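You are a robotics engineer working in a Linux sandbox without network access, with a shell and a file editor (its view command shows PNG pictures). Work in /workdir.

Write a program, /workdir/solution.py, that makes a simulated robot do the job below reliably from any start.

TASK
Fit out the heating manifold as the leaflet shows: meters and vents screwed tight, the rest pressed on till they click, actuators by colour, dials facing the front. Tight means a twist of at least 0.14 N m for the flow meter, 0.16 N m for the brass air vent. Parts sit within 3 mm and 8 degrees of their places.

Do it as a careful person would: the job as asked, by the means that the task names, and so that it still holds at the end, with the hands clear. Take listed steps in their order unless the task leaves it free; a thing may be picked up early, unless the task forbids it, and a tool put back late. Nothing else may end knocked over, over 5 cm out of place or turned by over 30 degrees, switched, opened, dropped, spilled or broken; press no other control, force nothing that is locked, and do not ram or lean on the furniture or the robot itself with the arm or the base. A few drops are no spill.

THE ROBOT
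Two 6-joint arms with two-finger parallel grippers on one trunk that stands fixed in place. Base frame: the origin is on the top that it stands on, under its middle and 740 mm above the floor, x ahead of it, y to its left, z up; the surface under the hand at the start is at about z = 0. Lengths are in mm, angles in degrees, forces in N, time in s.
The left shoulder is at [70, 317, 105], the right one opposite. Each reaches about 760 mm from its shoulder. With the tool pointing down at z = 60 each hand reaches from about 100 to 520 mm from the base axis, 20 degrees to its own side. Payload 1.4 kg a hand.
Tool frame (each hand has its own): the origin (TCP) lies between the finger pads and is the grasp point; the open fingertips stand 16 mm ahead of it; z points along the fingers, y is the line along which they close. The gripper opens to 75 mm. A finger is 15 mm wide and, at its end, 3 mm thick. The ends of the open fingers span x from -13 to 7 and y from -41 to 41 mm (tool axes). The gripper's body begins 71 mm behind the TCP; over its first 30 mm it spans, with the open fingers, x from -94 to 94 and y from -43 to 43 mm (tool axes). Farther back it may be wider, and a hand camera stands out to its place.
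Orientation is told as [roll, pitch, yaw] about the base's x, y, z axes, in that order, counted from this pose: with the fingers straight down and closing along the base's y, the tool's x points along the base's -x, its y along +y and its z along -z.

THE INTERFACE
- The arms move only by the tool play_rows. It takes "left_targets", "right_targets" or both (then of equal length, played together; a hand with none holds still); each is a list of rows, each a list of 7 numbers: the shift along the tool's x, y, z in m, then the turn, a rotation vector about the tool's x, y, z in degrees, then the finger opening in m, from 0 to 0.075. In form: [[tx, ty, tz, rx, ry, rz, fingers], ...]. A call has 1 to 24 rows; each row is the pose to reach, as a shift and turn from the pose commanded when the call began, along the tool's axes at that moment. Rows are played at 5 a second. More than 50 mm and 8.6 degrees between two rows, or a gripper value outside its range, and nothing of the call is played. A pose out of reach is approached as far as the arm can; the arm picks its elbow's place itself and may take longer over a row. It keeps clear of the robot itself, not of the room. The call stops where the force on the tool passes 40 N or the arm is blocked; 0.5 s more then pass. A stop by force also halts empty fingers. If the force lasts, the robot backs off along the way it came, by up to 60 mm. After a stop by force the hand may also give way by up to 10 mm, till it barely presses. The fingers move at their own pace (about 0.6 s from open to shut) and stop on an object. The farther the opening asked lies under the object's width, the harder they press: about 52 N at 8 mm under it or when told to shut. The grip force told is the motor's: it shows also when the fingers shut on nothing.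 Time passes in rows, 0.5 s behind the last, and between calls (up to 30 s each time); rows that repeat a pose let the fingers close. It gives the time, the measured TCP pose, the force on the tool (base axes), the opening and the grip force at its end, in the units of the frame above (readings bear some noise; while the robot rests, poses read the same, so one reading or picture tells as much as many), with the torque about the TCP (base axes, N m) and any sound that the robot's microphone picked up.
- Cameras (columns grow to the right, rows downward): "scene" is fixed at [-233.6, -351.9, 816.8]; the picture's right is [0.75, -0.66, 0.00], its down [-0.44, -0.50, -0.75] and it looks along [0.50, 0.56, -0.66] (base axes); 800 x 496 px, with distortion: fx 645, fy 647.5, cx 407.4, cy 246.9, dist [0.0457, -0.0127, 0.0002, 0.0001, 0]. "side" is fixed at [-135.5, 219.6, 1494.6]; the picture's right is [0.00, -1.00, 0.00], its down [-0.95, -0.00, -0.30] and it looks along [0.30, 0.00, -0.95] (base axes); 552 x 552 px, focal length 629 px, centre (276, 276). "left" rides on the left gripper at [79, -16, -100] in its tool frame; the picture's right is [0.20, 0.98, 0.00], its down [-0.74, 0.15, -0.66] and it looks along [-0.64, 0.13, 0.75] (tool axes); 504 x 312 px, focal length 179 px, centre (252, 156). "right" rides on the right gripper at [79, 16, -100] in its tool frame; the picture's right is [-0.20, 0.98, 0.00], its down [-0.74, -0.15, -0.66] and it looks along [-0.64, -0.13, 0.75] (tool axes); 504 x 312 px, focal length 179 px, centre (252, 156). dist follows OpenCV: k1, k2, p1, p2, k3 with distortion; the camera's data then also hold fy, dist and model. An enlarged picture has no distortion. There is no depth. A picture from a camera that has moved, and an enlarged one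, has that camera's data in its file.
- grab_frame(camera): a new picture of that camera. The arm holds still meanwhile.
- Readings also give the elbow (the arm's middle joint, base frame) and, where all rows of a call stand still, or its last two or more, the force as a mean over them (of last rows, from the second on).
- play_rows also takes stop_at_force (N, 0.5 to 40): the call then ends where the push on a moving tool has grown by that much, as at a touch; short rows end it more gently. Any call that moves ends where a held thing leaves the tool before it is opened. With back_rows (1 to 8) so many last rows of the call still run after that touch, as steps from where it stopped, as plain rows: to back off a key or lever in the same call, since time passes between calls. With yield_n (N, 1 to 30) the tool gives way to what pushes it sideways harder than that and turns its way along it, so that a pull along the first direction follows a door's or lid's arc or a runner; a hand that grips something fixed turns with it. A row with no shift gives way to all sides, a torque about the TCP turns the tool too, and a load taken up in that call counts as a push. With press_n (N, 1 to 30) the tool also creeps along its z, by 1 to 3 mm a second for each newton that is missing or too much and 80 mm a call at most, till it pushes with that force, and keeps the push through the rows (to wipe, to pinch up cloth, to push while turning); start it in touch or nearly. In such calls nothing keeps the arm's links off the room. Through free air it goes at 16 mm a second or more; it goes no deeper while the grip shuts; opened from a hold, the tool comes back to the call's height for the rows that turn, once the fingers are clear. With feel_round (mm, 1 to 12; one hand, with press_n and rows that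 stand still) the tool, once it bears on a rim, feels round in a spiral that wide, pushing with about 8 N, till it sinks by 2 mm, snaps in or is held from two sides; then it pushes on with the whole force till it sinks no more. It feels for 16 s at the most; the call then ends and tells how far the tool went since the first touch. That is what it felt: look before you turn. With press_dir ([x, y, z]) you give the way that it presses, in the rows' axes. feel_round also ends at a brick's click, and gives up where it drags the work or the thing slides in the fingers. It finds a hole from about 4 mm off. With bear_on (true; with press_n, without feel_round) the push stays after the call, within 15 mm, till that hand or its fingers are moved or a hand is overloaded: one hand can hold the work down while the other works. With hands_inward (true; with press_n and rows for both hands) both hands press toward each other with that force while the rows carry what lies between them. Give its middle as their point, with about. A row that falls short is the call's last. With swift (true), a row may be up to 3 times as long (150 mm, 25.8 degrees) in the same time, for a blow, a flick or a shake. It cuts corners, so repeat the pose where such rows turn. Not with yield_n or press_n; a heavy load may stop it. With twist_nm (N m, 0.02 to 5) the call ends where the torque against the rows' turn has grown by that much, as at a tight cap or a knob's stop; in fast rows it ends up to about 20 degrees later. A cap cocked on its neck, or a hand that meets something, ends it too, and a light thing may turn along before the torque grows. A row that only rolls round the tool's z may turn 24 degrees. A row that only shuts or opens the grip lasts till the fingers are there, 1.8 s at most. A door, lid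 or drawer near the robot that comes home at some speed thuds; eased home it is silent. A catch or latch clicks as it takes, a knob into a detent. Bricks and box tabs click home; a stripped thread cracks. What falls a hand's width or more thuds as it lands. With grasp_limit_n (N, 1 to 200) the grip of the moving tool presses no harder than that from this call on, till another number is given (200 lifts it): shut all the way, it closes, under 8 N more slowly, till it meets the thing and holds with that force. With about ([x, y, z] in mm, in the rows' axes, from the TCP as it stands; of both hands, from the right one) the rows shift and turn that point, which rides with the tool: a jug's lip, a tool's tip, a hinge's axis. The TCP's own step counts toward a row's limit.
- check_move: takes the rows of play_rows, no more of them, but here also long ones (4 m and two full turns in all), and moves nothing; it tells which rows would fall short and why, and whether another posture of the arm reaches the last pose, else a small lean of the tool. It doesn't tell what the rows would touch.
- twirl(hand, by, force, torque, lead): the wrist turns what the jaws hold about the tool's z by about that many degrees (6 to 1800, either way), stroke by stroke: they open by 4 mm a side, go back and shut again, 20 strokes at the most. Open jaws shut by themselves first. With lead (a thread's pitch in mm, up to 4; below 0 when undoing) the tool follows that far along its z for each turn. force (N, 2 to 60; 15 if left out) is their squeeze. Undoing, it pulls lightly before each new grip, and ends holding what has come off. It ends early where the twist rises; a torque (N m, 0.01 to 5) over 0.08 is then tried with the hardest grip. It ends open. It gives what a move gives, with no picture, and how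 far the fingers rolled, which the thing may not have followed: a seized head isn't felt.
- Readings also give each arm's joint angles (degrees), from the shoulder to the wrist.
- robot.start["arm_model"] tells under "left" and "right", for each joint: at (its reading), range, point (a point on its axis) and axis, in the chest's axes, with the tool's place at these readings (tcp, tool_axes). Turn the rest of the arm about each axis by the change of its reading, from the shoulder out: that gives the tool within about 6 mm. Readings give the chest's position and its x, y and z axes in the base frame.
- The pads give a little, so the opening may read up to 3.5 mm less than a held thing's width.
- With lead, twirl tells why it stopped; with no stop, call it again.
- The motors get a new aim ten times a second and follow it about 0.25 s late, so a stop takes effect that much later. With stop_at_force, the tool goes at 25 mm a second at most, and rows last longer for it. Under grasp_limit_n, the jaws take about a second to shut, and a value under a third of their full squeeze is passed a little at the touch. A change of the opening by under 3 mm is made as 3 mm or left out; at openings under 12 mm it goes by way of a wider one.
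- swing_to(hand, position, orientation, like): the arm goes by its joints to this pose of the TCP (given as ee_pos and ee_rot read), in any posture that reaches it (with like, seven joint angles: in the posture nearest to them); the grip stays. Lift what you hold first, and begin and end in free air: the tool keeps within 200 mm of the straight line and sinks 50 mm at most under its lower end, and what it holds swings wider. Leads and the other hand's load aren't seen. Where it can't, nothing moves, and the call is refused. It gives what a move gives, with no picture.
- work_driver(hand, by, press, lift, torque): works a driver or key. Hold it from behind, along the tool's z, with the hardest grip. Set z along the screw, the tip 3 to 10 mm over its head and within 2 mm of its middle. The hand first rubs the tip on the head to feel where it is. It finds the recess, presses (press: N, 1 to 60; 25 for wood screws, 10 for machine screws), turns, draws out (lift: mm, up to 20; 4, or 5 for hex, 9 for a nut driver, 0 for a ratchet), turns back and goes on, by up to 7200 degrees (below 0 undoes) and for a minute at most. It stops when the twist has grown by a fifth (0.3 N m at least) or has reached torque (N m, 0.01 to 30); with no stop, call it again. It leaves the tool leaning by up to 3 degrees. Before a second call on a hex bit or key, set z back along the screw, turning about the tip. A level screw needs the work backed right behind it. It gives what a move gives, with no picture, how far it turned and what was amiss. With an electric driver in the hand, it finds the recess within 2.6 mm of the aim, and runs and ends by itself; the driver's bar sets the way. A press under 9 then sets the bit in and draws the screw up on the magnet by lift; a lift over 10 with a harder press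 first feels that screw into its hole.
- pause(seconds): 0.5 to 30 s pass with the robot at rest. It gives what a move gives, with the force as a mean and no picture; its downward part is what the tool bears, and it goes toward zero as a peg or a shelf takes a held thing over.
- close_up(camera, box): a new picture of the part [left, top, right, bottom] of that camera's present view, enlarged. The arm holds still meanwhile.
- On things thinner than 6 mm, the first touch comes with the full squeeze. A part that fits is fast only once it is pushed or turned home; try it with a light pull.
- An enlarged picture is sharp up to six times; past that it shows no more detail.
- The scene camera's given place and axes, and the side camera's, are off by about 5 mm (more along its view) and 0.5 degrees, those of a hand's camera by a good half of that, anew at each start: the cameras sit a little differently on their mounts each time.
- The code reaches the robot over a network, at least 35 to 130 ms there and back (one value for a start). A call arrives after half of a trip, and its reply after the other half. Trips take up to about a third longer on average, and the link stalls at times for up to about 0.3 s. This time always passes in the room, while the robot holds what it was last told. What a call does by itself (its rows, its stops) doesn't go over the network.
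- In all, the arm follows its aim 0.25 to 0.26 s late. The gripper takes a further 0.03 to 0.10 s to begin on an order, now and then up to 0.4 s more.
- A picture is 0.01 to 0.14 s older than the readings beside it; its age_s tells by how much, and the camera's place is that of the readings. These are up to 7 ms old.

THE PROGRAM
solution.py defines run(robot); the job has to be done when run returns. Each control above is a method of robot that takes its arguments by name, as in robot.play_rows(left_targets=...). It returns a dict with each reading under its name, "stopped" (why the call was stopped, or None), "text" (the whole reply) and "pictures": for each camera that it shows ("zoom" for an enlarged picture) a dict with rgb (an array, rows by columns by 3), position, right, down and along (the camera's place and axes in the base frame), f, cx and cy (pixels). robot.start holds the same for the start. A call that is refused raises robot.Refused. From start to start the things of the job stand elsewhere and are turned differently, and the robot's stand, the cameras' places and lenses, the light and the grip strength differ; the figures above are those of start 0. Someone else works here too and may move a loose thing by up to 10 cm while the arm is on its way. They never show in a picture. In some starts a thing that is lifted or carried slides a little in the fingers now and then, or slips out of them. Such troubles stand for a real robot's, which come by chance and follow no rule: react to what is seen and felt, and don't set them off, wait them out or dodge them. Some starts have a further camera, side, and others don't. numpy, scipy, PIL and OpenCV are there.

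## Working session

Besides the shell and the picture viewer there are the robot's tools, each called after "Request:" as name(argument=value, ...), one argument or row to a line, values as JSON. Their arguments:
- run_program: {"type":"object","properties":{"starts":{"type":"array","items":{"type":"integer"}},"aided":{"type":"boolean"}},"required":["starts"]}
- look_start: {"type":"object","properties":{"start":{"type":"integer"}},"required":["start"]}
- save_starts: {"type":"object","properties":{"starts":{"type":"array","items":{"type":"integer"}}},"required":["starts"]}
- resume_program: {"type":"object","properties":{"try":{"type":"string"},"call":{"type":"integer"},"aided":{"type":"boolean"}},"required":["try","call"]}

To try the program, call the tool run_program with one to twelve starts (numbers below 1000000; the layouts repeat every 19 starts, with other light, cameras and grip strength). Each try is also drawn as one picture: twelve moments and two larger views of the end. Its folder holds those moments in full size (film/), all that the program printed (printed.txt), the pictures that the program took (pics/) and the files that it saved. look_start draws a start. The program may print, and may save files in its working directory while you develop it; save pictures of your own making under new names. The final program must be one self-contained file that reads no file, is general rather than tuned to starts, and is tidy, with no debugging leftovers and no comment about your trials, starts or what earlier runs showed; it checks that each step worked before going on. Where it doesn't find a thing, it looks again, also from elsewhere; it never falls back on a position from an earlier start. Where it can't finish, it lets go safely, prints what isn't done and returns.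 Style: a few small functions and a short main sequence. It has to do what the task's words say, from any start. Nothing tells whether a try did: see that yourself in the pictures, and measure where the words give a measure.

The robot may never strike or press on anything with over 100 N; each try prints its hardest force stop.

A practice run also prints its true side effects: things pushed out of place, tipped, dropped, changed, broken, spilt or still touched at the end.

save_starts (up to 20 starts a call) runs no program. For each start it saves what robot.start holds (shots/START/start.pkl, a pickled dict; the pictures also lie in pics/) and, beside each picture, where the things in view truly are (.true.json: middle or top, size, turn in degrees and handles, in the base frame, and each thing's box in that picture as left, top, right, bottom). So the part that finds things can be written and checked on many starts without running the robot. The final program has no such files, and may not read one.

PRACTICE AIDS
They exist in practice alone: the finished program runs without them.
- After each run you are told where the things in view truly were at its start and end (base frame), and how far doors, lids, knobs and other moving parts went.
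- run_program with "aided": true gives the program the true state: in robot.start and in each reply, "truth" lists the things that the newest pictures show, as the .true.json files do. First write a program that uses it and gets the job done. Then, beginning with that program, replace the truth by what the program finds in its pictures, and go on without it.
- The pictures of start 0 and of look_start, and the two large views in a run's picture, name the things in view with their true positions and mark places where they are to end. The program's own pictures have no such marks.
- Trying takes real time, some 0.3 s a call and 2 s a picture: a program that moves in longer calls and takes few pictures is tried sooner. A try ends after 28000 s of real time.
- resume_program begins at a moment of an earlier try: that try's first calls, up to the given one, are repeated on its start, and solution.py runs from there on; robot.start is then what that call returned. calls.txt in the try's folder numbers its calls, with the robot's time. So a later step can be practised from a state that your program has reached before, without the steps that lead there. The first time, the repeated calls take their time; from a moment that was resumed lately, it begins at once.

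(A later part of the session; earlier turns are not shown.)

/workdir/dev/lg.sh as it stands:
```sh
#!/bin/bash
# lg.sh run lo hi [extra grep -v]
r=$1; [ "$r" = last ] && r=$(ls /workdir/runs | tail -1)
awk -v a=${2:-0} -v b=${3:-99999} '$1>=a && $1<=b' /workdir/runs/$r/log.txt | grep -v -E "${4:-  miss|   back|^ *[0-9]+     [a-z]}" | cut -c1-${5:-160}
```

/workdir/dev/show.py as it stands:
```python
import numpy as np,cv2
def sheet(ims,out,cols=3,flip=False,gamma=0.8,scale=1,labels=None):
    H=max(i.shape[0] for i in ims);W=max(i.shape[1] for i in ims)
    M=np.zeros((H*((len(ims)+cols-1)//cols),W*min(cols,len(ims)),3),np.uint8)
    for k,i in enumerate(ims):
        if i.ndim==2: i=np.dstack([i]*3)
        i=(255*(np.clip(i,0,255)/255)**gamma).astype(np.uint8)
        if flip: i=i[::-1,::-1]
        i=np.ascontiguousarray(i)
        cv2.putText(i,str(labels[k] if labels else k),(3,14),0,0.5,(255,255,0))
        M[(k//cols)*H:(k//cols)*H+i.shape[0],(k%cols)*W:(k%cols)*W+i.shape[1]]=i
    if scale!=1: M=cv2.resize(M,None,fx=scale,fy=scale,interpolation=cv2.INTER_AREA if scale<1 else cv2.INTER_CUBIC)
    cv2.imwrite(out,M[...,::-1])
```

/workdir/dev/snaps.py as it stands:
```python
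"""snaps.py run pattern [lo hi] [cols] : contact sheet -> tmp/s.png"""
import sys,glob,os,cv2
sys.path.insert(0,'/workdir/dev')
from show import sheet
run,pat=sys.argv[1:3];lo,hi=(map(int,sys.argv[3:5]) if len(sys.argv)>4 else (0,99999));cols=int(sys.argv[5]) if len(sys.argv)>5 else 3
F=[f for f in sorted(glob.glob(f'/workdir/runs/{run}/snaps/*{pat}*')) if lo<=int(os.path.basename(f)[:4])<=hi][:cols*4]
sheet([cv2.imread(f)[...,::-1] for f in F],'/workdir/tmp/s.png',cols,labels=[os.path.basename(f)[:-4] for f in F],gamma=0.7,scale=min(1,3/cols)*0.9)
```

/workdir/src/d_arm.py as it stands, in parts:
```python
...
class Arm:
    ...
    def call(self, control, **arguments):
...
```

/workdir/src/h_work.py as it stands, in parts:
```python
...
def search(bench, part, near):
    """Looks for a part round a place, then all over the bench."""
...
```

Request:
run_program(
  starts=[25,26,27,28,29,31],
)

```text
start 25: the program ran to its end; ended at 3447 s after 1754 calls; force stops 1, the hardest at 40 N; side effects: none; picture: runs/045_start25/film.png
truly, at the start (base frame, mm): flow meter middle [318.0, -493.0, 53.0], turned -108.0 degrees; flow meter middle [298.0, -556.0, 53.0], turned -108.0 degrees; flow meter middle [277.0, -618.0, 53.0], turned -108.0 degrees; flow meter middle [379.0, -512.0, 53.0], turned -108.0 degrees; red locking collar middle [214.0, -112.0, 11.0], turned 81.0 degrees; red locking collar middle [585.0, 43.0, 11.0], turned -17.0 degrees; red locking collar middle [462.0, 259.0, 11.0], turned -32.0 degrees; red locking collar middle [504.0, 51.0, 11.0], turned 32.0 degrees; brass air vent middle [358.0, -575.0, 52.0], turned -108.0 degrees; brass air vent middle [338.0, -638.0, 52.0], turned -108.0 degrees; green actuator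 middle [322.0, -54.0, 26.0], turned -64.0 degrees; yellow actuator middle [320.0, 271.0, 21.0], turned 54.0 degrees; purple actuator middle [501.0, -27.0, 26.0], turned -124.0 degrees; orange actuator middle [371.0, 134.0, 26.0], turned -119.0 degrees; red valve handle middle [231.0, -259.0, 9.0], turned 15.0 degrees; blue valve handle middle [423.0, -99.0, 9.0], turned 128.0 degrees
truly, at the end (base frame, mm): flow meter middle [285.0, -190.0, 121.0], turned 19.0 degrees; flow meter middle [285.0, -240.0, 121.0], turned -11.0 degrees; flow meter middle [285.0, -290.0, 121.0], turned -26.0 degrees; flow meter middle [285.0, -340.0, 121.0], turned -56.0 degrees; red locking collar middle [285.0, -190.0, 95.0], turned 66.0 degrees; red locking collar middle [285.0, -340.0, 95.0], turned 115.0 degrees; red locking collar middle [285.0, -240.0, 95.0], turned -111.0 degrees; red locking collar middle [285.0, -290.0, 95.0], turned -178.0 degrees; brass air vent middle [375.0, -406.0, 160.0], turned -29.0 degrees; brass air vent middle [285.0, -406.0, 120.0], turned -26.0 degrees; green actuator middle [375.0, -190.0, 156.0], turned -140.0 degrees; yellow actuator middle [375.0, -240.0, 156.0], turned -115.0 degrees; purple actuator middle [375.0, -290.0, 156.0], turned 103.0 degrees; orange actuator middle [375.0, -340.0, 156.0], turned 163.0 degrees; red valve handle middle [285.0, -68.0, 104.0], turned 89.0 degrees; blue valve handle middle [375.0, -68.0, 144.0], turned 90.0 degrees
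steps 18 [] calls 1754 cpu 136 ['928 the green actuator is not where it was', '969 the green actuator is not where it was', '1022 the green actuator has shifted', '1283 the blue handle has shifted', '1336 the red handle is not where it was', '1364 the red handle is out of reach', '1625 stopped in row 8 (right hand): the force on t', '1647 the dial did not click']

start 26: the program ran to its end; ended at 2839 s after 1527 calls; force stops 0; side effects: none; picture: runs/045_start26/film.png
truly, at the start (base frame, mm): flow meter middle [336.0, -484.0, 53.0], turned -93.0 degrees; flow meter middle [332.0, -549.0, 53.0], turned -93.0 degrees; flow meter middle [328.0, -615.0, 53.0], turned -93.0 degrees; flow meter middle [399.0, -487.0, 53.0], turned -93.0 degrees; red locking collar middle [380.0, 93.0, 11.0], turned -70.0 degrees; red locking collar middle [138.0, -305.0, 11.0], turned 4.0 degrees; red locking collar middle [604.0, -112.0, 11.0], turned -66.0 degrees; brass air vent middle [396.0, -553.0, 52.0], turned -93.0 degrees; brass air vent middle [392.0, -619.0, 52.0], turned -93.0 degrees; green actuator middle [456.0, -33.0, 26.0], turned -120.0 degrees; yellow actuator middle [313.0, 164.0, 26.0], turned -88.0 degrees; purple actuator middle [458.0, 45.0, 26.0], turned -82.0 degrees; orange actuator middle [385.0, 18.0, 26.0], turned -107.0 degrees; red valve handle middle [245.0, 143.0, 9.0], turned -108.0 degrees; blue valve handle middle [373.0, 284.0, 9.0], turned -163.0 degrees; dial thermometer middle [101.0, -617.0, 7.0], turned 157.0 degrees
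truly, at the end (base frame, mm): flow meter middle [285.0, -290.0, 121.0], turned 4.0 degrees; flow meter middle [285.0, -190.0, 121.0], turned 32.0 degrees; flow meter middle [285.0, -240.0, 121.0], turned -11.0 degrees; flow meter middle [285.0, -340.0, 121.0], turned 0.0 degrees; red locking collar middle [285.0, -240.0, 95.0], turned -27.0 degrees; red locking collar middle [285.0, -340.0, 95.0], turned 140.0 degrees; red locking collar middle [285.0, -290.0, 95.0], turned -157.0 degrees; red locking collar middle [285.0, -190.0, 95.0], turned -115.0 degrees; brass air vent middle [375.0, -406.0, 160.0], turned -35.0 degrees; brass air vent middle [285.0, -406.0, 120.0], turned -38.0 degrees; green actuator middle [375.0, -190.0, 156.0], turned -77.0 degrees; yellow actuator middle [375.0, -240.0, 156.0], turned -46.0 degrees; purple actuator middle [375.0, -290.0, 156.0], turned -141.0 degrees; orange actuator middle [375.0, -340.0, 156.0], turned 71.0 degrees; red valve handle middle [285.0, -68.0, 104.0], turned 90.0 degrees; blue valve handle middle [375.0, -68.0, 144.0], turned 91.0 degrees
steps 18 [] calls 1527 cpu 103 ['1085 the fingers missed the blue handle', '1335 the dial is not where it was', '1374 the dial is not where it was']

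start 27: the program ran to its end; ended at 3268 s after 1716 calls; force stops 0; side effects: none; picture: runs/045_start27/film.png
truly, at the start (base frame, mm): flow meter middle [127.0, -4.0, 53.0], turned -61.0 degrees; flow meter middle [160.0, -62.0, 53.0], turned -61.0 degrees; flow meter middle [192.0, -119.0, 53.0], turned -61.0 degrees; flow meter middle [183.0, 27.0, 53.0], turned -61.0 degrees; red locking collar middle [420.0, 640.0, 11.0], turned 53.0 degrees; red locking collar middle [181.0, 363.0, 11.0], turned -170.0 degrees; red locking collar middle [154.0, 627.0, 11.0], turned 26.0 degrees; red locking collar middle [497.0, 663.0, 11.0], turned 173.0 degrees; brass air vent middle [215.0, -30.0, 52.0], turned -61.0 degrees; brass air vent middle [248.0, -88.0, 52.0], turned -61.0 degrees; green actuator middle [469.0, 400.0, 26.0], turned -74.0 degrees; yellow actuator middle [435.0, 766.0, 21.0], turned 76.0 degrees; purple actuator middle [464.0, 552.0, 21.0], turned 90.0 degrees; orange actuator middle [370.0, 566.0, 26.0], turned -89.0 degrees; red valve handle middle [270.0, 578.0, 9.0], turned 73.0 degrees; blue valve handle middle [575.0, 318.0, 9.0], turned -116.0 degrees
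truly, at the end (base frame, mm): flow meter middle [285.0, 160.0, 121.0], turned 64.0 degrees; flow meter middle [285.0, 310.0, 121.0], turned 81.0 degrees; flow meter middle [285.0, 210.0, 121.0], turned 17.0 degrees; flow meter middle [285.0, 260.0, 121.0], turned 65.0 degrees; red locking collar middle [285.0, 210.0, 95.0], turned -7.0 degrees; red locking collar middle [285.0, 260.0, 95.0], turned -168.0 degrees; red locking collar middle [285.0, 310.0, 95.0], turned -49.0 degrees; red locking collar middle [285.0, 160.0, 95.0], turned -158.0 degrees; brass air vent middle [285.0, 94.0, 120.0], turned -7.0 degrees; brass air vent middle [375.0, 94.0, 160.0], turned -12.0 degrees; green actuator middle [375.0, 310.0, 156.0], turned -134.0 degrees; yellow actuator middle [375.0, 260.0, 156.0], turned -109.0 degrees; purple actuator middle [375.0, 210.0, 156.0], turned 111.0 degrees; orange actuator middle [375.0, 160.0, 156.0], turned -140.0 degrees; red valve handle middle [285.0, 432.0, 104.0], turned 89.0 degrees; blue valve handle middle [375.0, 432.0, 144.0], turned 89.0 degrees
steps 18 [] calls 1716 cpu 118 ['907 the yellow actuator is not where it was', '1163 the orange actuator is not where it was', '1242 the blue handle has shifted', '1352 the dial is not where it was', '1379 the fingers missed the dial', '1453 the fingers missed the dial', '1490 the fingers missed the dial', '1531 the fingers missed the dial']

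start 28: the program ran to its end; ended at 2856 s after 1541 calls; force stops 0; side effects: none; picture: runs/045_start28/film.png
truly, at the start (base frame, mm): flow meter middle [256.0, -467.0, 53.0], turned -89.0 degrees; flow meter middle [257.0, -533.0, 53.0], turned -89.0 degrees; flow meter middle [258.0, -599.0, 53.0], turned -89.0 degrees; flow meter middle [320.0, -466.0, 53.0], turned -89.0 degrees; red locking collar middle [575.0, 149.0, 11.0], turned -100.0 degrees; red locking collar middle [98.0, -151.0, 11.0], turned -160.0 degrees; red locking collar middle [159.0, -154.0, 11.0], turned -27.0 degrees; red locking collar middle [94.0, 38.0, 11.0], turned -70.0 degrees; brass air vent middle [321.0, -532.0, 52.0], turned -89.0 degrees; brass air vent middle [322.0, -598.0, 52.0], turned -89.0 degrees; green actuator middle [299.0, 12.0, 21.0], turned -58.0 degrees; yellow actuator middle [375.0, 172.0, 21.0], turned 10.0 degrees; purple actuator middle [463.0, 62.0, 26.0], turned -95.0 degrees; orange actuator middle [437.0, -10.0, 26.0], turned -57.0 degrees; red valve handle middle [232.0, 226.0, 9.0], turned 9.0 degrees; blue valve handle middle [517.0, -13.0, 9.0], turned 90.0 degrees
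truly, at the end (base frame, mm): flow meter middle [285.0, -290.0, 121.0], turned 13.0 degrees; flow meter middle [285.0, -190.0, 121.0], turned 18.0 degrees; flow meter middle [285.0, -240.0, 121.0], turned -13.0 degrees; flow meter middle [285.0, -340.0, 121.0], turned 15.0 degrees; red locking collar middle [285.0, -340.0, 95.0], turned -99.0 degrees; red locking collar middle [285.0, -290.0, 95.0], turned -113.0 degrees; red locking collar middle [285.0, -190.0, 95.0], turned 92.0 degrees; red locking collar middle [285.0, -240.0, 95.0], turned -40.0 degrees; brass air vent middle [285.0, -406.0, 120.0], turned -4.0 degrees; brass air vent middle [375.0, -406.0, 160.0], turned -34.0 degrees; green actuator middle [375.0, -190.0, 156.0], turned 170.0 degrees; yellow actuator middle [375.0, -240.0, 156.0], turned -21.0 degrees; purple actuator middle [375.0, -290.0, 156.0], turned -149.0 degrees; orange actuator middle [375.0, -340.0, 156.0], turned -101.0 degrees; red valve handle middle [285.0, -68.0, 104.0], turned 90.0 degrees; blue valve handle middle [375.0, -68.0, 144.0], turned 90.0 degrees
steps 18 [] calls 1541 cpu 97 ['911 stopped in row 11 (left hand): the held thing ', '1048 stopped in row 5 (right hand): the held thing', '1214 the blue handle has shifted', '1443 stopped in row 4 (right hand): the held thing']

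start 29: the program ran to its end; ended at 2689 s after 1511 calls; force stops 0; side effects: none; picture: runs/045_start29/film.png
truly, at the start (base frame, mm): flow meter middle [159.0, -30.0, 53.0], turned -92.0 degrees; flow meter middle [157.0, -96.0, 53.0], turned -92.0 degrees; flow meter middle [155.0, -162.0, 53.0], turned -92.0 degrees; flow meter middle [223.0, -33.0, 53.0], turned -92.0 degrees; red locking collar middle [190.0, 803.0, 11.0], turned -38.0 degrees; red locking collar middle [227.0, 556.0, 11.0], turned 111.0 degrees; red locking collar middle [290.0, 659.0, 11.0], turned -89.0 degrees; red locking collar middle [12.0, 513.0, 11.0], turned -132.0 degrees; brass air vent middle [221.0, -98.0, 52.0], turned -92.0 degrees; brass air vent middle [219.0, -164.0, 52.0], turned -92.0 degrees; green actuator middle [366.0, 534.0, 21.0], turned 177.0 degrees; yellow actuator middle [460.0, 696.0, 21.0], turned 170.0 degrees; purple actuator middle [476.0, 541.0, 21.0], turned 163.0 degrees; orange actuator middle [362.0, 649.0, 26.0], turned -121.0 degrees; red valve handle middle [620.0, 346.0, 9.0], turned 113.0 degrees; blue valve handle middle [514.0, 291.0, 9.0], turned 16.0 degrees
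truly, at the end (base frame, mm): flow meter middle [285.0, 310.0, 121.0], turned -23.0 degrees; flow meter middle [285.0, 260.0, 121.0], turned -12.0 degrees; flow meter middle [285.0, 160.0, 121.0], turned -117.0 degrees; flow meter middle [285.0, 210.0, 121.0], turned -74.0 degrees; red locking collar middle [285.0, 160.0, 95.0], turned 172.0 degrees; red locking collar middle [285.0, 310.0, 95.0], turned -145.0 degrees; red locking collar middle [285.0, 210.0, 95.0], turned -147.0 degrees; red locking collar middle [285.0, 260.0, 95.0], turned -162.0 degrees; brass air vent middle [285.0, 94.0, 120.0], turned -28.0 degrees; brass air vent middle [375.0, 94.0, 160.0], turned -67.0 degrees; green actuator middle [375.0, 310.0, 156.0], turned 170.0 degrees; yellow actuator middle [375.0, 260.0, 156.0], turned 102.0 degrees; purple actuator middle [375.0, 210.0, 156.0], turned 110.0 degrees; orange actuator middle [375.0, 160.0, 156.0], turned 117.0 degrees; red valve handle middle [285.0, 432.0, 104.0], turned 89.0 degrees; blue valve handle middle [375.0, 432.0, 144.0], turned 89.0 degrees
steps 18 [] calls 1511 cpu 83 ['268 a pose is out of reach', '640 the fingers are held up', '642 a pose is out of reach', '643 a pose is out of reach']

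start 31: the program ran to its end; ended at 2653 s after 1459 calls; force stops 0; side effects: none; picture: runs/045_start31/film.png
truly, at the start (base frame, mm): flow meter middle [257.0, -533.0, 53.0], turned -90.0 degrees; flow meter middle [257.0, -599.0, 53.0], turned -90.0 degrees; flow meter middle [256.0, -665.0, 53.0], turned -90.0 degrees; flow meter middle [321.0, -533.0, 53.0], turned -90.0 degrees; red locking collar middle [614.0, 0.0, 11.0], turned -97.0 degrees; red locking collar middle [398.0, 221.0, 11.0], turned -164.0 degrees; red locking collar middle [134.0, -250.0, 11.0], turned -103.0 degrees; red locking collar middle [56.0, -169.0, 11.0], turned 91.0 degrees; brass air vent middle [321.0, -599.0, 52.0], turned -90.0 degrees; brass air vent middle [320.0, -665.0, 52.0], turned -90.0 degrees; green actuator middle [334.0, -19.0, 26.0], turned -112.0 degrees; yellow actuator middle [532.0, 272.0, 21.0], turned 80.0 degrees; purple actuator middle [438.0, -85.0, 21.0], turned 84.0 degrees; orange actuator middle [410.0, 48.0, 26.0], turned -76.0 degrees; red valve handle middle [102.0, 112.0, 9.0], turned -135.0 degrees; blue valve handle middle [320.0, 196.0, 9.0], turned 30.0 degrees
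truly, at the end (base frame, mm): flow meter middle [285.0, -190.0, 121.0], turned -44.0 degrees; flow meter middle [285.0, -290.0, 121.0], turned -71.0 degrees; flow meter middle [285.0, -340.0, 121.0], turned -42.0 degrees; flow meter middle [285.0, -240.0, 121.0], turned -76.0 degrees; red locking collar middle [285.0, -290.0, 95.0], turned -87.0 degrees; red locking collar middle [285.0, -190.0, 95.0], turned 102.0 degrees; red locking collar middle [285.0, -340.0, 95.0], turned -112.0 degrees; red locking collar middle [285.0, -240.0, 95.0], turned 149.0 degrees; brass air vent middle [285.0, -406.0, 120.0], turned -12.0 degrees; brass air vent middle [375.0, -406.0, 160.0], turned -37.0 degrees; green actuator middle [375.0, -190.0, 156.0], turned -98.0 degrees; yellow actuator middle [375.0, -240.0, 156.0], turned -97.0 degrees; purple actuator middle [375.0, -290.0, 156.0], turned 129.0 degrees; orange actuator middle [375.0, -340.0, 156.0], turned -169.0 degrees; red valve handle middle [285.0, -68.0, 104.0], turned 91.0 degrees; blue valve handle middle [375.0, -68.0, 144.0], turned 91.0 degrees
steps 18 [] calls 1459 cpu 97 []
```

```bash
cd /workdir; python - <<'E'
import sys,glob,cv2
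sys.path.insert(0,'dev')
from show import sheet
F=sorted(glob.glob('runs/04[45]*/snaps/*check_dial*'))
sheet([cv2.imread(f)[...,::-1] for f in F],'tmp/s.png',5,labels=[f.split('/')[1][4:]+' '+f.split('/')[-1][:4] for f in F],gamma=0.7,scale=0.6)
E
grep -h "check dial" runs/04[45]*/log.txt | cut -c1-80; dev/lg.sh 045_start25 1540 1700 | cut -c1-150
```

```text
1363   check dial 0.56 [ 0.5 -0.1  1.6  0.1  0.2 -1.5]
1462   check dial 0.74 [ 0.5 -0.2  1.5  0.   0.1 -1.7]
1731   check dial 0.67 [ 0.4 -0.2  1.3 -0.   0.2 -1.6]
1823   check dial 0.77 [ 0.3 -0.1  0.8  0.2  0.1 -0.1]
1618   check dial 0.70 [ 0.7 -0.1  1.2 -0.2  0.1 -0.9]
1708   check dial 0.74 [ 0.6 -0.3  1.4  0.   0.1 -2.7]
1665   check dial 0.40 [-0.2 -0.1  1.1 -0.2  0.8 51.5]
1752   check dial 0.63 [ 0.3 -0.3  1.5  0.   0.1  3.4]
1317   check dial 0.56 [ 0.4 -0.1  1.7  0.1  0.2  0.4]
1525   check dial 0.70 [ 0.3  0.   1.4 -0.3  0.1  3.2]
1639   check dial 0.36 [ 0.1 -0.1  2.9  0.1  0.1 -1.1]
1714   check dial 0.76 [ 0.7 -0.3  1.3  0.   0.1 -1.4]
1425   check dial 0.27 [ 0.1 -0.2  1.6  0.   0.1  1.6]
1539   check dial 0.58 [ 0.4  0.1  1.4 -0.   0.1  3.7]
1421   check dial 0.43 [ 0.2 -0.2  1.8 -0.1  0.2 -2. ]
1509   check dial 0.72 [ 0.7 -0.4  0.6 -0.1  0.1 -2. ]
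1382   check dial 0.51 [ 0.2 -0.1  1.5 -0.1  0.2 -1.9]
1457   check dial 0.61 [ 0.3 -0.3  1.6  0.1  0.1  3.8]
1545   seat 0.86 [0.2 0.4 0.5]
1550    at [ 1.6 -0.9 -0.1 -0.1 -0.1 -0.2]
1551   grip 17.50 for 18 49.60
1552    push 10 [-2.7 -1.4 -1.1] [0.5, -1.1, 13.8]
1553   ! play_rows heard: snap
1553    push 17 [-3.2 -1.9 -3.1] [0.1, -0.4, 21.7]
1556 == dial
1556  pick dial [  78.1 -520.1    7.3] 9.53 right 15
1561   inspect dial 0.88 0.67 [ 1.1  3.7 -1.8] [ 0.  -0.   0.5]
1566    at [ 0.3 -0.5 -2.2  0.1 -0.5 -0.1]
1567   grip 38.40 for 40 49.60
1570   held 0.67 [-1.3 -0.5  3.6 -0.1  3.2  0.2] of 0.65 0.67 0.66 4.00
1570  deliver 10.11 [ 382.1 -134.3  124.7]
1576   seat 0.77 [-3.2 -0.   0.5]
1578   held 0.56 [-0.1 -0.1  0.2  0.  -0.4 -0.1] of 0.56 0.56 0.56 0.00
1587   lowered [ 2.5  1.3 22.6] tilt 1.70 [-1.4, -0.8, 2.7]
1588    push 0 [ 1.8  0.4 19. ] [-0.1, 0.2, 0.0]
1589    push 0 [ 2.   0.7 17.8] [-1.1, -0.9, 1.4]
1590    push 4 [ 1.2  1.6 13.8] [-0.1, -0.1, 4.1]
1591    push 4 [0.4 1.6 8.2] [0.2, -0.9, 4.2]
1592    push 4 [1.1 1.5 7.3] [-1.5, -0.1, 5.5]
1593    push 7 [0.9 2.7 5.1] [-0.2, 0.0, 8.8]
1594   rests [2.5 0.4 8.4]
1596   turn dial 178.62 -126.52 466.64 5
1601   seat 0.83 [-0.2  0.8  1. ]
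1606    at [ 1.  -1.   4.6 -1.1  0.2  0.3]
1607   grip 13.10 for 14 50.20
1608   turned [-0.5 -0.7  4.5 -0.1  0.4 52.1]
1610   turn dial 52.09 -52.09 529.57 12
1614   seat 0.95 [-0.2 -0.3  1.4]
1619    at [ 0.1 -0.6 -1.1 -0.2 -0.  -0.4]
1620   grip 38.80 for 40 49.70
1621   turned [-1.2 -1.2  5.2 -0.  -0.1  0.7]
1622    push 10 [-2.8 -0.7  1.1] [-1.8, -0.9, 12.3]
1623    push 10 [-2.8  0.   0.7] [-2.0, -0.3, 15.2]
1624   ! play_rows heard: snap | stopped in row 8 (right hand): the force on the tool passed its limit at 40 N (the readings are from after the stop);
1625 !! SETBACK stopped in row 8 (right hand): the force on the tool passed its limit at 40 N (the readings are from after the stop); the commanded po
1627   turn dial 0.56 -0.56 531.98 6
1632   seat 0.64 [-1.1 -0.   1.2]
1637    at [ 0.4 -0.6  1.   0.4  0.  -0. ]
1638   grip 13.10 for 14 49.40
1639   turned [ 0.2 -0.9 -3.   0.   0.2  0.4]
1641    push 10 [ 0.1  0.4 -6.2] [-0.6, 1.6, 12.2]
1642    push 10 [ 0.1  0.4 -6.3] [-1.0, 1.1, 14.2]
1643    push 17 [-1.2  2.6 -9.6] [-1.7, 3.2, 19.4]
1647 !! SETBACK the dial did not click
1647   turn dial -179.36 -127.95 468.83 5
1652   seat 0.88 [-1.   1.9  2.1]
1657    at [-1.2 -0.8  1.7 -0.5 -0.   0.2]
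1658   grip 13.10 for 14 49.80
1659   turned [ 2.4 -2.8 -2.2 -0.6 -0.2 52.8]
1664   seat 0.90 [-0.7 -1.7  0.6]
1665   check dial 0.40 [-0.2 -0.1  1.1 -0.2  0.8 51.5]
1665 == dial
1665  pick dial [ 200.8 -411.4    7. ] 7.83 right 51
1669   inspect dial 0.85 0.68 [-1.5  1.2 -1.2] [-0.  0.  0.]
1674    at [ 0.7 -1.   0.3  0.3  0.2  0.1]
1675   grip 38.60 for 40 50.10
1678   held 0.72 [-0.6 -0.4 -0.4 -0.  -0.2  0.1] of 0.70 0.72 0.72 0.00
1678  deliver 8.40 [223.3  90.8   7.3]
1678    route 20 0.00 20.00
1682   held 0.69 [-0.4 -0.1  0.6 -0.4 -0.3 -0.3] of 0.69 0.69 0.69 0.00
1687   down [0.9 0.  0.2 0.1 0.3 0. ]
1689  pick dial [192.3  73.    7.2] 9.86 left 15
1695   inspect dial 0.82 0.84 [-0.3  2.1  0.2] [ 0.  -0.   0.3]
```

View /workdir/tmp/s.png

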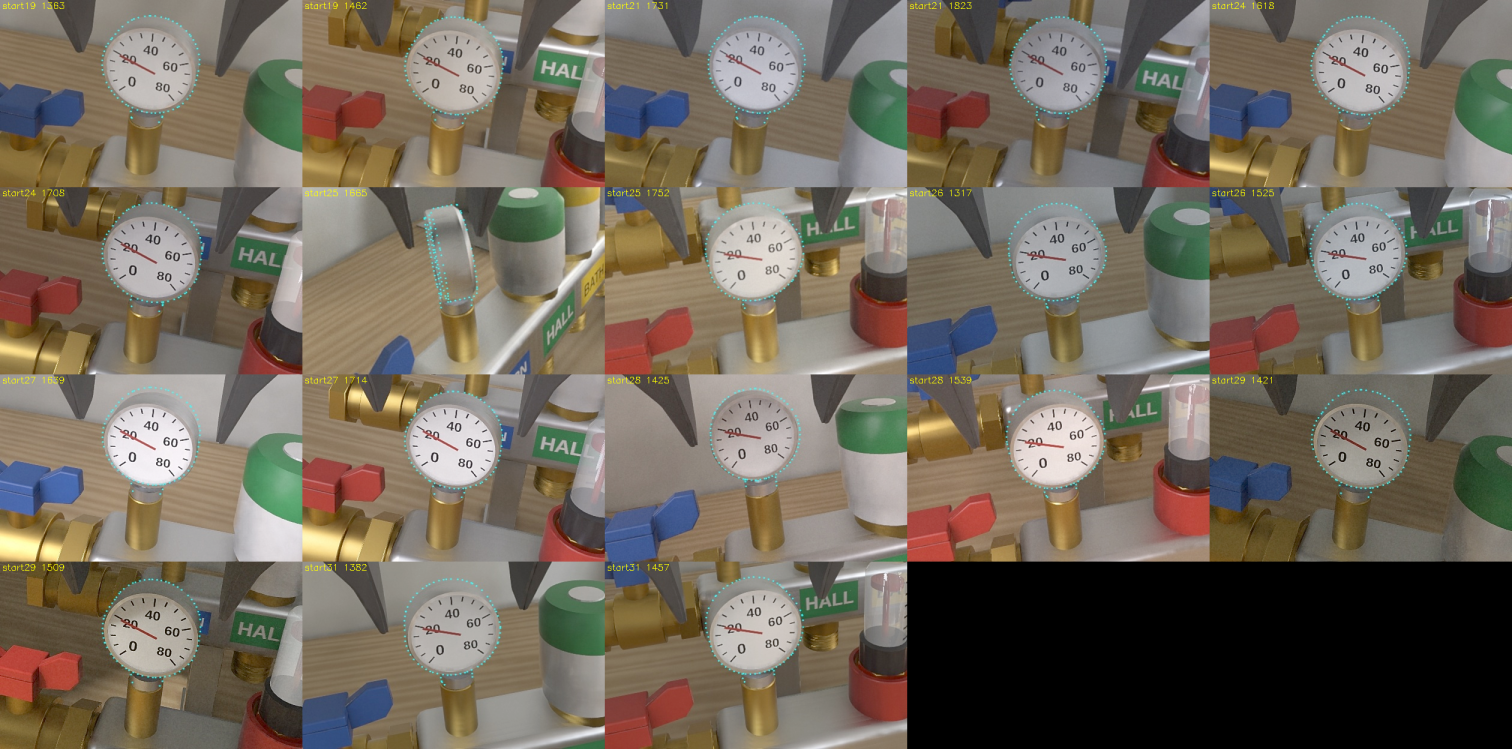

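```bash
cd /workdir; dev/lg.sh 045_start27 1345 1580 | cut -c1-130;  python dev/snaps.py 045_start27 _dial 1345 1580 4; dev/lg.sh 045_start29 255 275 | cut -c1-230; dev/lg.sh 045_start29 625 660 "xxx"| cut -c1-250
```

```text
1345   ! play_rows heard: snap
1345    push 17 [-1.4 -0.3 -2.8] [-1.0, -2.1, 21.2]
1348 == dial
1348  pick dial [427.  751.   35.4] 10.42 left 13
1352   inspect dial 0.00 -0.82 [-7.1  2.2 -0.6] [ 0.   0.  -4.8]
1352 !! SETBACK the dial is not where it was
1368   found dial [213.  91.  35.] 63.37
1368  pick dial [212.7  91.   35.1] 11.25 left 2
1373   inspect dial 0.15 0.33 [-2.8 -4.6 -0.1] [  0.   -0.  -27.7]
1378    at [-0.9 -1.6 -1.2 -0.  -0.1 -0.2]
1379   grip 37.20 for 14 55.50
1379 !! SETBACK the fingers missed the dial
1407   found dial [163.  85.   8.] 208.84
1407  pick dial [162.9  85.5   7.7] 6.70 left 58
1411   inspect dial 0.18 0.33 [ 3.5  4.3 -0.2] [ 0.   0.  18.7]
1416    at [-1.9 -0.8  0.4 -0.1  0.1  0. ]
1417   grip 39.20 for 40 54.20
1420   held 0.18 [-1.6  0.2 -0.5  0.2  2.2 -0.2] of 0.18 0.07 0.27 -20.00
1420  deliver 10.36 [375.2 380.4 124.7]
1426   seat 0.59 [-0.6  1.   2.2]
1428   held 0.25 [-2.6  0.1  0.3  0.4  1.8  0.1] of 0.16 0.25 0.30 -16.00
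1433   lowered [-0.2  0.4 14. ] tilt 0.32 [-0.6, 0.0, 0.7]
1434    push 0 [-0.2  0.3  8.4] [-0.2, 0.0, 1.1]
1435    push 0 [0.  0.5 2.9] [-0.6, 0.1, 0.3]
1436    push 0 [-0.2  0.2 -2.9] [-0.8, 1.4, 1.4]
1437    push 0 [ 0.6  1.1 -6.2] [-0.1, 0.3, 2.3]
1438    push 0 [ 2.4  0.7 -6.1] [0.0, 0.2, 2.8]
1439    push 4 [ 2.5  1.3 -7.4] [-1.7, -0.4, 5.0]
1440    push 7 [ 2.3  1.6 -8.5] [-0.7, 0.1, 8.9]
1441   rests [ 2.5 -0.2 -6.1]
1443   ! play_rows heard: thud
1443   turn dial 134.41 -100.81 489.55 6
1447   seat 0.87 [-0.9 -0.2  1.1]
1452    at [-0.3  0.1 -1.   0.1 -0.1 -0.2]
1453   grip 0.00 for 14 40.90
1453 !! SETBACK the fingers missed the dial
1478   found dial [427. -13.  35.] 67.00
1478  pick dial [426.7 -13.4  35.5] 11.45 left 10
1482   inspect dial 0.17 0.19 [ 1.8  1.  -0.2] [ 0.   0.  -8.3]
1489    at [ 0.  -1.8 -1.1 -0.1  0.1 -0.1]
1490   grip 0.00 for 40 42.40
1490 !! SETBACK the fingers missed the dial
1520   found dial [174. 716.   7.] 242.04
1520  pick dial [173.9 716.3   7.2] 7.83 left 41
1525   inspect dial 0.00 -0.83 [ 6.6 10.2 -0.1] [-0.  -0.   5.2]
1530    at [-1.4  0.5 -0.9  0.1  0.2 -0.3]
1531   grip 0.00 for 40 40.80
1531 !! SETBACK the fingers missed the dial
1547   found dial [280. 503.   7.] 223.42
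1547  pick dial [280.1 502.7   7.3] 7.75 left 49
1548    route 16 -0.89 6.86
1552   inspect dial 0.90 0.60 [ 0.9 -0.1  3.5] [-0.  -0.  -0.6]
1557    at [-0.9  0.3  0.2  0.  -0.1  0.2]
1558   grip 38.40 for 40 55.30
1561   held 0.64 [-0.5  0.3 -0.2 -0.2 -0.2 -0.2] of 0.64 0.64 0.64 0.00
1561  deliver 8.39 [148.3 658.9   7.3]
1565   held 0.73 [-0.   0.  -0.2 -0.   0.7 -0.2] of 0.73 0.73 0.73 0.00
1568   down [ 3.2 -0.3 -0.9  0.3 -0.6 -0.4]
1570  pick dial [113.6 658.6   7.2] 9.86 left 15
1575   inspect dial 0.93 0.77 [1.1 0.6 2.8] [ 0.  -0.   0.3]
1580    at [-0.1  0.8  1.   0.2 -0.2  0.1]
 258    stroke 7 0 -13.64 18.20 [0.3, 1.0, 0.04] [5.3, -2.2, 1.8]
 262    stroke 8 0 -13.87 18.20 [0.28, 0.91, 0.03] [4.9, -2.1, 3.4]
 266    stroke 9 0 -12.50 18.20 [0.19, 1.01, 0.2] [4.7, -1.5, 1.4]
 267   ! play_rows left hand out of reach, approached as far as the arm can: row 1 (row 1: the arm can't take that pose from this posture; short by 0.0 mm and 3
 268 !! SETBACK a pose is out of reach
 273   seat 0.93 [0.8 0.4 1.1]
 625   ! play_rows heard: snap
 625    push 17 [-1.   1.7 -3.3] [1.1, -0.9, 21.0]
 628 == collar
 628  pick collar [187.3 820.6  10.9] 7.81 left 3
 633   inspect collar 0.66 0.78 [ 0.  -2.2  2.3] [ 0.1 -0.   1.1]
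 635    miss [1.2 2.1 5. ]
 637    miss [ 0.3 -1.1 -6.8]
 639    miss [-0.1  1.4  1.4]
 640    at [-4.2  0.3 -9.1  0.  -1.3 -0.1]
 640 !! SETBACK the fingers are held up
 641  pick collar [187.3 818.5  13.2] 7.88 left 3
 642 !! SETBACK a pose is out of reach
 642  pick collar [187.3 818.5  13.2] 7.88 left 3
 643 !! SETBACK a pose is out of reach
 643  pick collar [187.3 818.5  13.2] 7.78 left 3
 647   inspect collar 0.62 0.80 [-0.1  0.5  0.7] [ 0.1 -0.   0. ]
 649    miss [ 1.3  2.2 -0.5]
 651    miss [ 0.4 -1.6 -5.9]
 653    miss [-0.4 -0.9 -3. ]
 654    at [-1.4  0.7 -3.2 -0.1 -0.4 -0.1]
 655   grip 31.70 for 33 59.60
 658   held 0.82 [ 2.5 -0.6  0.1  0.  -1.9  0. ] of 0.82 0.81 0.81 0.00
 658  deliver 8.55 [284.4 174.2  83.2]
```

View /workdir/tmp/s.png

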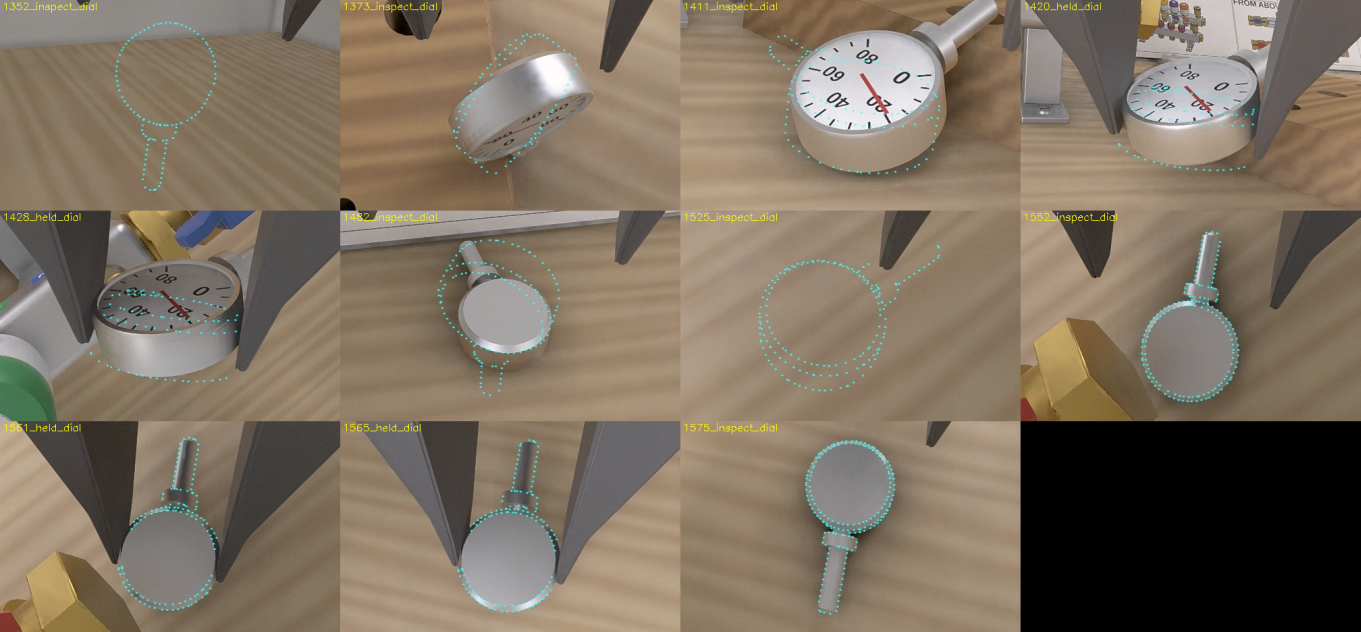

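```bash
cd /workdir; python - <<'E'
import glob,re,collections,numpy as np
H=collections.defaultdict(list);I=collections.defaultdict(list);R=collections.defaultdict(list);S=[]
for f in sorted(glob.glob('runs/04[45]*/log.txt')):
    for l in open(f):
        w=l.split()
        if w[1]=='==': k=w[-1]
        if w[1]=='held': H[k].append((float(w[2]),f[9:16]+':'+w[0]))
        if w[1]=='inspect':
            m=re.search(r' (-?[\d.]+) (-?[\d.]+) \[',l);I[k].append((float(m[1]),float(m[2]),f[9:16]+':'+w[0]))
        if w[1]=='rests': R[k].append(float(l.split('[')[1].split(']')[0].split()[2]))
        if w[1]=='seat': S.append((float(w[2]),f[9:16]+':'+w[0]))
for k in H:
    print(k,'held',len(H[k]),np.percentile([h[0] for h in H[k]],[5,25,50]).round(2),sorted(H[k])[:5])
    print('   inspect',len(I[k]),np.percentile([h[0] for h in I[k]],[25,50]).round(2),[i for i in sorted(I[k]) if i[0]>0.05][:9])
    if R[k]: print('   rests',np.sort(R[k])[[0,1,2,len(R[k])//2,-3,-2,-1]])
print(len(S),sorted(S)[:8])
E
dev/lg.sh 045_start25 915 1060 | cut -c1-130 | head -32;  dev/lg.sh 045_start25 1325 1420 | cut -c1-130 | head -24; dev/lg.sh 045_start26 1075 1110 | cut -c1-130; dev/lg.sh 045_start26 1320 1420 | cut -c1-130 | head -24
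```

```text
meter held 80 [0.74 0.81 0.84] [(0.68, 'start28:386'), (0.7, 'start19:137'), (0.73, 'start29:395'), (0.74, 'start27:298'), (0.74, 'start29:402')]
   inspect 40 [0.86 0.9 ] [(0.56, -0.03, 'start29:386'), (0.74, -0.0, 'start25:268'), (0.75, 0.1, 'start24:212'), (0.8, 0.17, 'start27:289'), (0.82, 0.06, 'start27:367'), (0.82, 0.32, 'start19:124'), (0.83, 0.04, 'start27:207'), (0.84, 0.72, 'start29:121'), (0.85, 0.21, 'start31:351')]
collar held 136 [0.65 0.75 0.78] [(0.06, 'start26:636'), (0.11, 'start26:633'), (0.16, 'start31:669'), (0.28, 'start31:672'), (0.57, 'start19:629')]
   inspect 85 [0.67 0.73] [(0.09, 0.05, 'start21:621'), (0.14, 0.15, 'start21:880'), (0.17, 0.49, 'start21:922'), (0.48, 0.22, 'start21:870'), (0.51, 0.21, 'start21:910'), (0.57, 0.81, 'start31:561'), (0.62, 0.52, 'start24:551'), (0.62, 0.66, 'start25:705'), (0.62, 0.69, 'start25:602')]
   rests [0.3 0.6 1.2 1.7 2.8 3.  3.1]
vent held 41 [0.67 0.73 0.79] [(0.63, 'start21:1202'), (0.65, 'start21:1083'), (0.67, 'start21:1076'), (0.69, 'start26:801'), (0.72, 'start26:716')]
   inspect 21 [0.62 0.65] [(0.44, 0.47, 'start25:752'), (0.45, 0.0, 'start24:811'), (0.48, 0.52, 'start21:1067'), (0.58, 0.62, 'start24:1108'), (0.59, 0.55, 'start25:833'), (0.62, 0.56, 'start21:1186'), (0.62, 0.61, 'start31:814'), (0.63, 0.56, 'start28:727'), (0.64, 0.63, 'start26:781')]
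actuator held 132 [0.55 0.7  0.82] [(0.46, 'start25:1009'), (0.49, 'start27:1015'), (0.5, 'start22:1117'), (0.51, 'start21:1363'), (0.52, 'start19:1091')]
   inspect 75 [0.81 0.95] [(0.1, -0.5, 'start25:969'), (0.33, 0.59, 'start27:907'), (0.34, 0.63, 'start27:1001'), (0.59, 0.68, 'start24:1212'), (0.72, 0.62, 'start19:946'), (0.74, 0.72, 'start31:1043'), (0.75, 0.7, 'start29:974'), (0.76, 0.59, 'start24:1292'), (0.77, 0.09, 'start25:957')]
   rests [-0.1  0.5  1.   2.4  3.3  3.5  5.5]
handle held 70 [0.24 0.57 0.65] [(0.19, 'start25:1267'), (0.2, 'start25:1271'), (0.2, 'start28:1201'), (0.22, 'start28:1205'), (0.26, 'start27:1229')]
   inspect 106 [0.63 0.7 ] [(0.36, 0.73, 'start25:1336'), (0.43, 0.47, 'start26:1195'), (0.43, 0.63, 'start29:1283'), (0.44, 0.85, 'start26:1079'), (0.45, 0.56, 'start25:1467'), (0.46, 0.68, 'start31:1255'), (0.47, 0.89, 'start21:1537'), (0.49, 0.67, 'start24:1506'), (0.5, 0.57, 'start21:1590')]
   rests [0.7 1.  1.2 1.9 2.4 2.5 2.5]
dial held 57 [0.52 0.62 0.67] [(0.18, 'start27:1420'), (0.25, 'start27:1428'), (0.51, 'start21:1683'), (0.52, 'start24:1565'), (0.54, 'start19:1311')]
   inspect 45 [0.62 0.78] [(0.15, 0.33, 'start27:1373'), (0.17, 0.19, 'start27:1482'), (0.18, 0.33, 'start27:1411'), (0.48, 0.62, 'start26:1322'), (0.52, 0.38, 'start26:1411'), (0.61, 0.43, 'start28:1430'), (0.62, 0.24, 'start26:1415'), (0.62, 0.29, 'start26:1425'), (0.65, 0.44, 'start29:1444')]
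   rests [-6.1  6.1  6.3  8.   9.3 10.1 14.8]
344 [(0.12, 'start22:1107'), (0.16, 'start22:1113'), (0.59, 'start27:1426'), (0.64, 'start19:773'), (0.64, 'start25:1632'), (0.67, 'start25:1223'), (0.67, 'start31:1148'), (0.69, 'start19:1044')]
 918   inspect green actuator 0.79 0.60 [-1.  -0.1  1.2] [-0.2  0.  -0.9]
 924   dragged [ 6.2 22.8  2.2] for [ 6.1 34.5  0. ] z 2.86 [-1.9, -3.1, 2.8]
 928   inspect green actuator 0.02 -0.41 [-3.6 -5.5 -0.4] [ 0.  -0.   0.3]
 928 !! SETBACK the green actuator is not where it was
 953   found green actuator [323. -69.  25.] 257.20
 953  pick green actuator [323.2 -69.2  25.5] -102.39 right 1
 953  drag 1.01
 957   inspect green actuator 0.77 0.09 [0.1 1.  2. ] [ 0.1 -0.1  0.7]
 963   dragged [  7.5  58.6 -15.8] for [11.3 64.   0. ] z -15.70 [-0.5, -1.0, 0.2]
 964   dragged [ 11.7  73.5 -14.7] for [11.3 64.   0. ] z -14.60 [2.6, -2.0, 0.2]
 965   dragged [ 14.9  89.6 -13.9] for [11.3 64.   0. ] z -13.82 [1.8, -1.6, 0.2]
 969   inspect green actuator 0.10 -0.50 [-11.9  -1.3  -0.6] [-0.   0.   0.1]
 969 !! SETBACK the green actuator is not where it was
 992   found green actuator [318. -49.  21.] 392.58
 992  pick green actuator [318.1 -48.9  20.9] 8.11 right 8
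 996   inspect green actuator 0.84 -0.08 [0.1 0.3 0.3] [0.  0.  0.1]
1005    at [ 0.3  0.5 -0.3  0.1  0.1 -0. ]
1006   grip 40.90 for 42 50.00
1009   held 0.46 [ 1.6 -0.4 -0.6 -0.2 -1.8  1. ] of 0.46 0.43 0.34 4.00
1009  deliver 8.68 [ 146.1 -694.9   21. ]
1013   held 0.93 [ 0.4  0.   1.4 -0.2 -9.4  0.6] of 0.92 0.92 0.93 -4.00
1016   down [ 1.3  0.6  0.9 -0.5 -1.2  0.1]
1018  pick green actuator [ 119.1 -695.8   21. ] 10.21 right 7
1022   inspect green actuator 0.89 0.80 [-1.2  9.3 -1.1] [-0.  -0.1  0.8]
1022 !! SETBACK the green actuator has shifted
1022  pick green actuator [ 117.9 -686.5   19.9] 10.20 right 7
1026   inspect green actuator 0.91 0.81 [0.4 0.1 0.2] [ 0.  -0.1  0. ]
1031    at [ 1.   0.8 -2.  -0.3 -0.1 -0.1]
1032   grip 40.50 for 42 50.00
1035   held 0.98 [-0.5 -0.6  5.3 -0.   3.1 -0.1] of 0.89 0.98 0.95 4.00
1035  deliver 10.61 [ 382.1 -196.1  128.8]
1041   seat 0.87 [-1.8 -0.2  1.1]
1326    at [ 1.3 -1.   3.8 -0.8  0.5  0. ]
1327   grip 17.70 for 18 49.80
1328    push 10 [-1.7  0.4 -4.2] [1.8, 0.9, 13.3]
1329   ! play_rows heard: snap
1329    push 10 [-1.5  0.7 -5.9] [1.0, -0.2, 13.7]
1332 == red handle
1332  pick red handle [ 239.  -263.3    8.3] -102.53 left 9
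1332  drag 7.68
1336   inspect red handle 0.36 0.73 [-0.9 -1.7 -0.7] [0.  0.  0.8]
1336 !! SETBACK the red handle is not where it was
1344    route 25 1.00 19.00
1364   found red handle [ 395. -834.    9.] 154.47
1364  pick red handle [ 395.2 -834.2    9.2] -102.53 left 9
1364  drag -99
1364 !! SETBACK the red handle is out of reach
1075  pick blue handle [352.3  81.4   9. ] 9.61 left 8
1079   inspect blue handle 0.44 0.85 [-0.1  1.8  1.2] [0.  0.  0.3]
1084    at [ 0.9 -0.1 -4.5  0.6 -0.1  0.4]
1085   grip 0.00 for 60 38.80
1085 !! SETBACK the fingers missed the blue handle
1322   inspect dial 0.48 0.62 [-2.6 -1.8  2.2] [-0.   0.1  2.4]
1330   dragged [15.  14.2 -1.5] for [26.8 22.5  0. ] z -1.44 [-4.0, 0.2, 1.3]
1331   dragged [34.6 24.8 -6.8] for [26.8 22.5  0. ] z -6.68 [-3.9, 0.0, 0.1]
1335   inspect dial 0.03 -0.01 [-14.4 -12.9  -0.4] [ 0.  -0.   6.3]
1335 !! SETBACK the dial is not where it was
1337    route 22 1.50 20.00
1361   found dial [ 456. -360.    7.] 317.86
1361  pick dial [ 456.4 -359.8    7.3] -102.47 left 16
1361  drag 7.46
1362    route 16 -1.87 12.05
1366   inspect dial 0.73 0.81 [-1.7  1.6  1. ] [ 0.  -0.   1.1]
1370   dragged [24.2 20.2 -3.7] for [26.8 22.5  0. ] z -3.99 [-3.2, -1.2, 0.1]
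1374   inspect dial 0.05 -0.52 [13.1 -5.7 -0. ] [-0.   0.   1.6]
1374 !! SETBACK the dial is not where it was
1376    route 18 0.00 17.87
1397   found dial [ 458. -360.    8.] 347.43
1397  pick dial [ 457.6 -359.5    8. ] -102.47 left 16
1397  drag 8.30
1398    route 32 0.00 17.27
1403   inspect dial 0.66 0.55 [-2.  -0.1  0.2] [-0.  -0.1 -1.1]
1407   dragged [11.6 25.4  0.1] for [17.5 30.3  0. ] z -0.07 [-3.3, -0.5, 0.9]
1411   inspect dial 0.52 0.38 [ -8.4 -11.7   0.5] [-0.  -0.1  2.4]
1411  pick dial [ 458.9 -345.9    8.7] -1.96 right 40
1411  drag 8.55
```

```bash
cd /workdir; cat > dev/pick.py <<'E'
"""pick.py cols run:call[:pattern] ... -> tmp/s.png"""
import sys,glob,cv2
sys.path.insert(0,'/workdir/dev')
from show import sheet
F=[]
for a in sys.argv[2:]:
    r,c,*p=a.split(':');run=sorted(glob.glob(f'/workdir/runs/*_start{r}'))[-1]
    F+=sorted(glob.glob(f'{run}/snaps/{int(c):04d}_*{p[0] if p else ""}*'))
cols=int(sys.argv[1])
sheet([cv2.imread(f)[...,::-1] for f in F],'/workdir/tmp/s.png',cols,labels=[f.split('/')[-3][9:]+' '+f.split('/')[-1][:-4] for f in F],gamma=0.7,scale=min(1,3/cols)*0.9)
E
python dev/pick.py 4 26:633 26:636 31:669 31:672 25:1267 25:1271 28:1201 27:1229 25:1336 26:1079 26:1322 26:1335 27:907 27:1001 25:928 25:969; dev/lg.sh 045_start25 1255 1290 | cut -c1-130;  dev/lg.sh 045_start26 1060 1080 | cut -c1-130
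```

```text
1256   inspect blue handle 0.65 0.83 [-4.1  0.6  1.7] [-0.   0.  -0.9]
1263    at [-1.1 -0.4 -2.2  0.2 -0.2  0.1]
1264   grip 17.90 for 16 49.90
1267   held 0.19 [  1.6   0.8   6.1  -0.4 -16.5   0.4] of 0.11 0.11 0.19 -16.00
1267  deliver 8.14 [282.8 111.    9. ]
1267    route 25 0.00 19.32
1271   held 0.20 [ 1.6  1.3  4.7 -0.4 -9.2  0.6] of 0.15 0.15 0.20 -8.00
1276   down [-0.4  2.3  2.2 -0.7 -0.1 -0.1]
1278  pick blue handle [290.1 122.7   9. ] 9.61 left 8
1283   inspect blue handle 0.52 0.87 [-5.   1.6  0.5] [ -0.    0.  -15.3]
1283 !! SETBACK the blue handle has shifted
1283  pick blue handle [285.1 124.3   9.5] 7.20 left 7
1287   inspect blue handle 0.67 0.89 [ 0.2  0.9 -0.5] [-0.   0.  -0.6]
1061    at [ 1.2  1.5 -0.5  0.3 -0.1 -0.1]
1062   grip 15.20 for 16 50.10
1065   held 0.72 [-1.3 -0.6 -0.5 -0.1  1.6  0. ] of 0.72 0.66 0.66 0.00
1065  deliver 8.16 [346.4  70.4   9. ]
1068   held 0.72 [-0.2 -0.1  0.1 -0.   0.2  0. ] of 0.72 0.72 0.72 0.00
1073   down [ 0.3  0.1  0.9 -0.1 -0.3  0.1]
1075  pick blue handle [352.3  81.4   9. ] 9.61 left 8
1079   inspect blue handle 0.44 0.85 [-0.1  1.8  1.2] [0.  0.  0.3]
```

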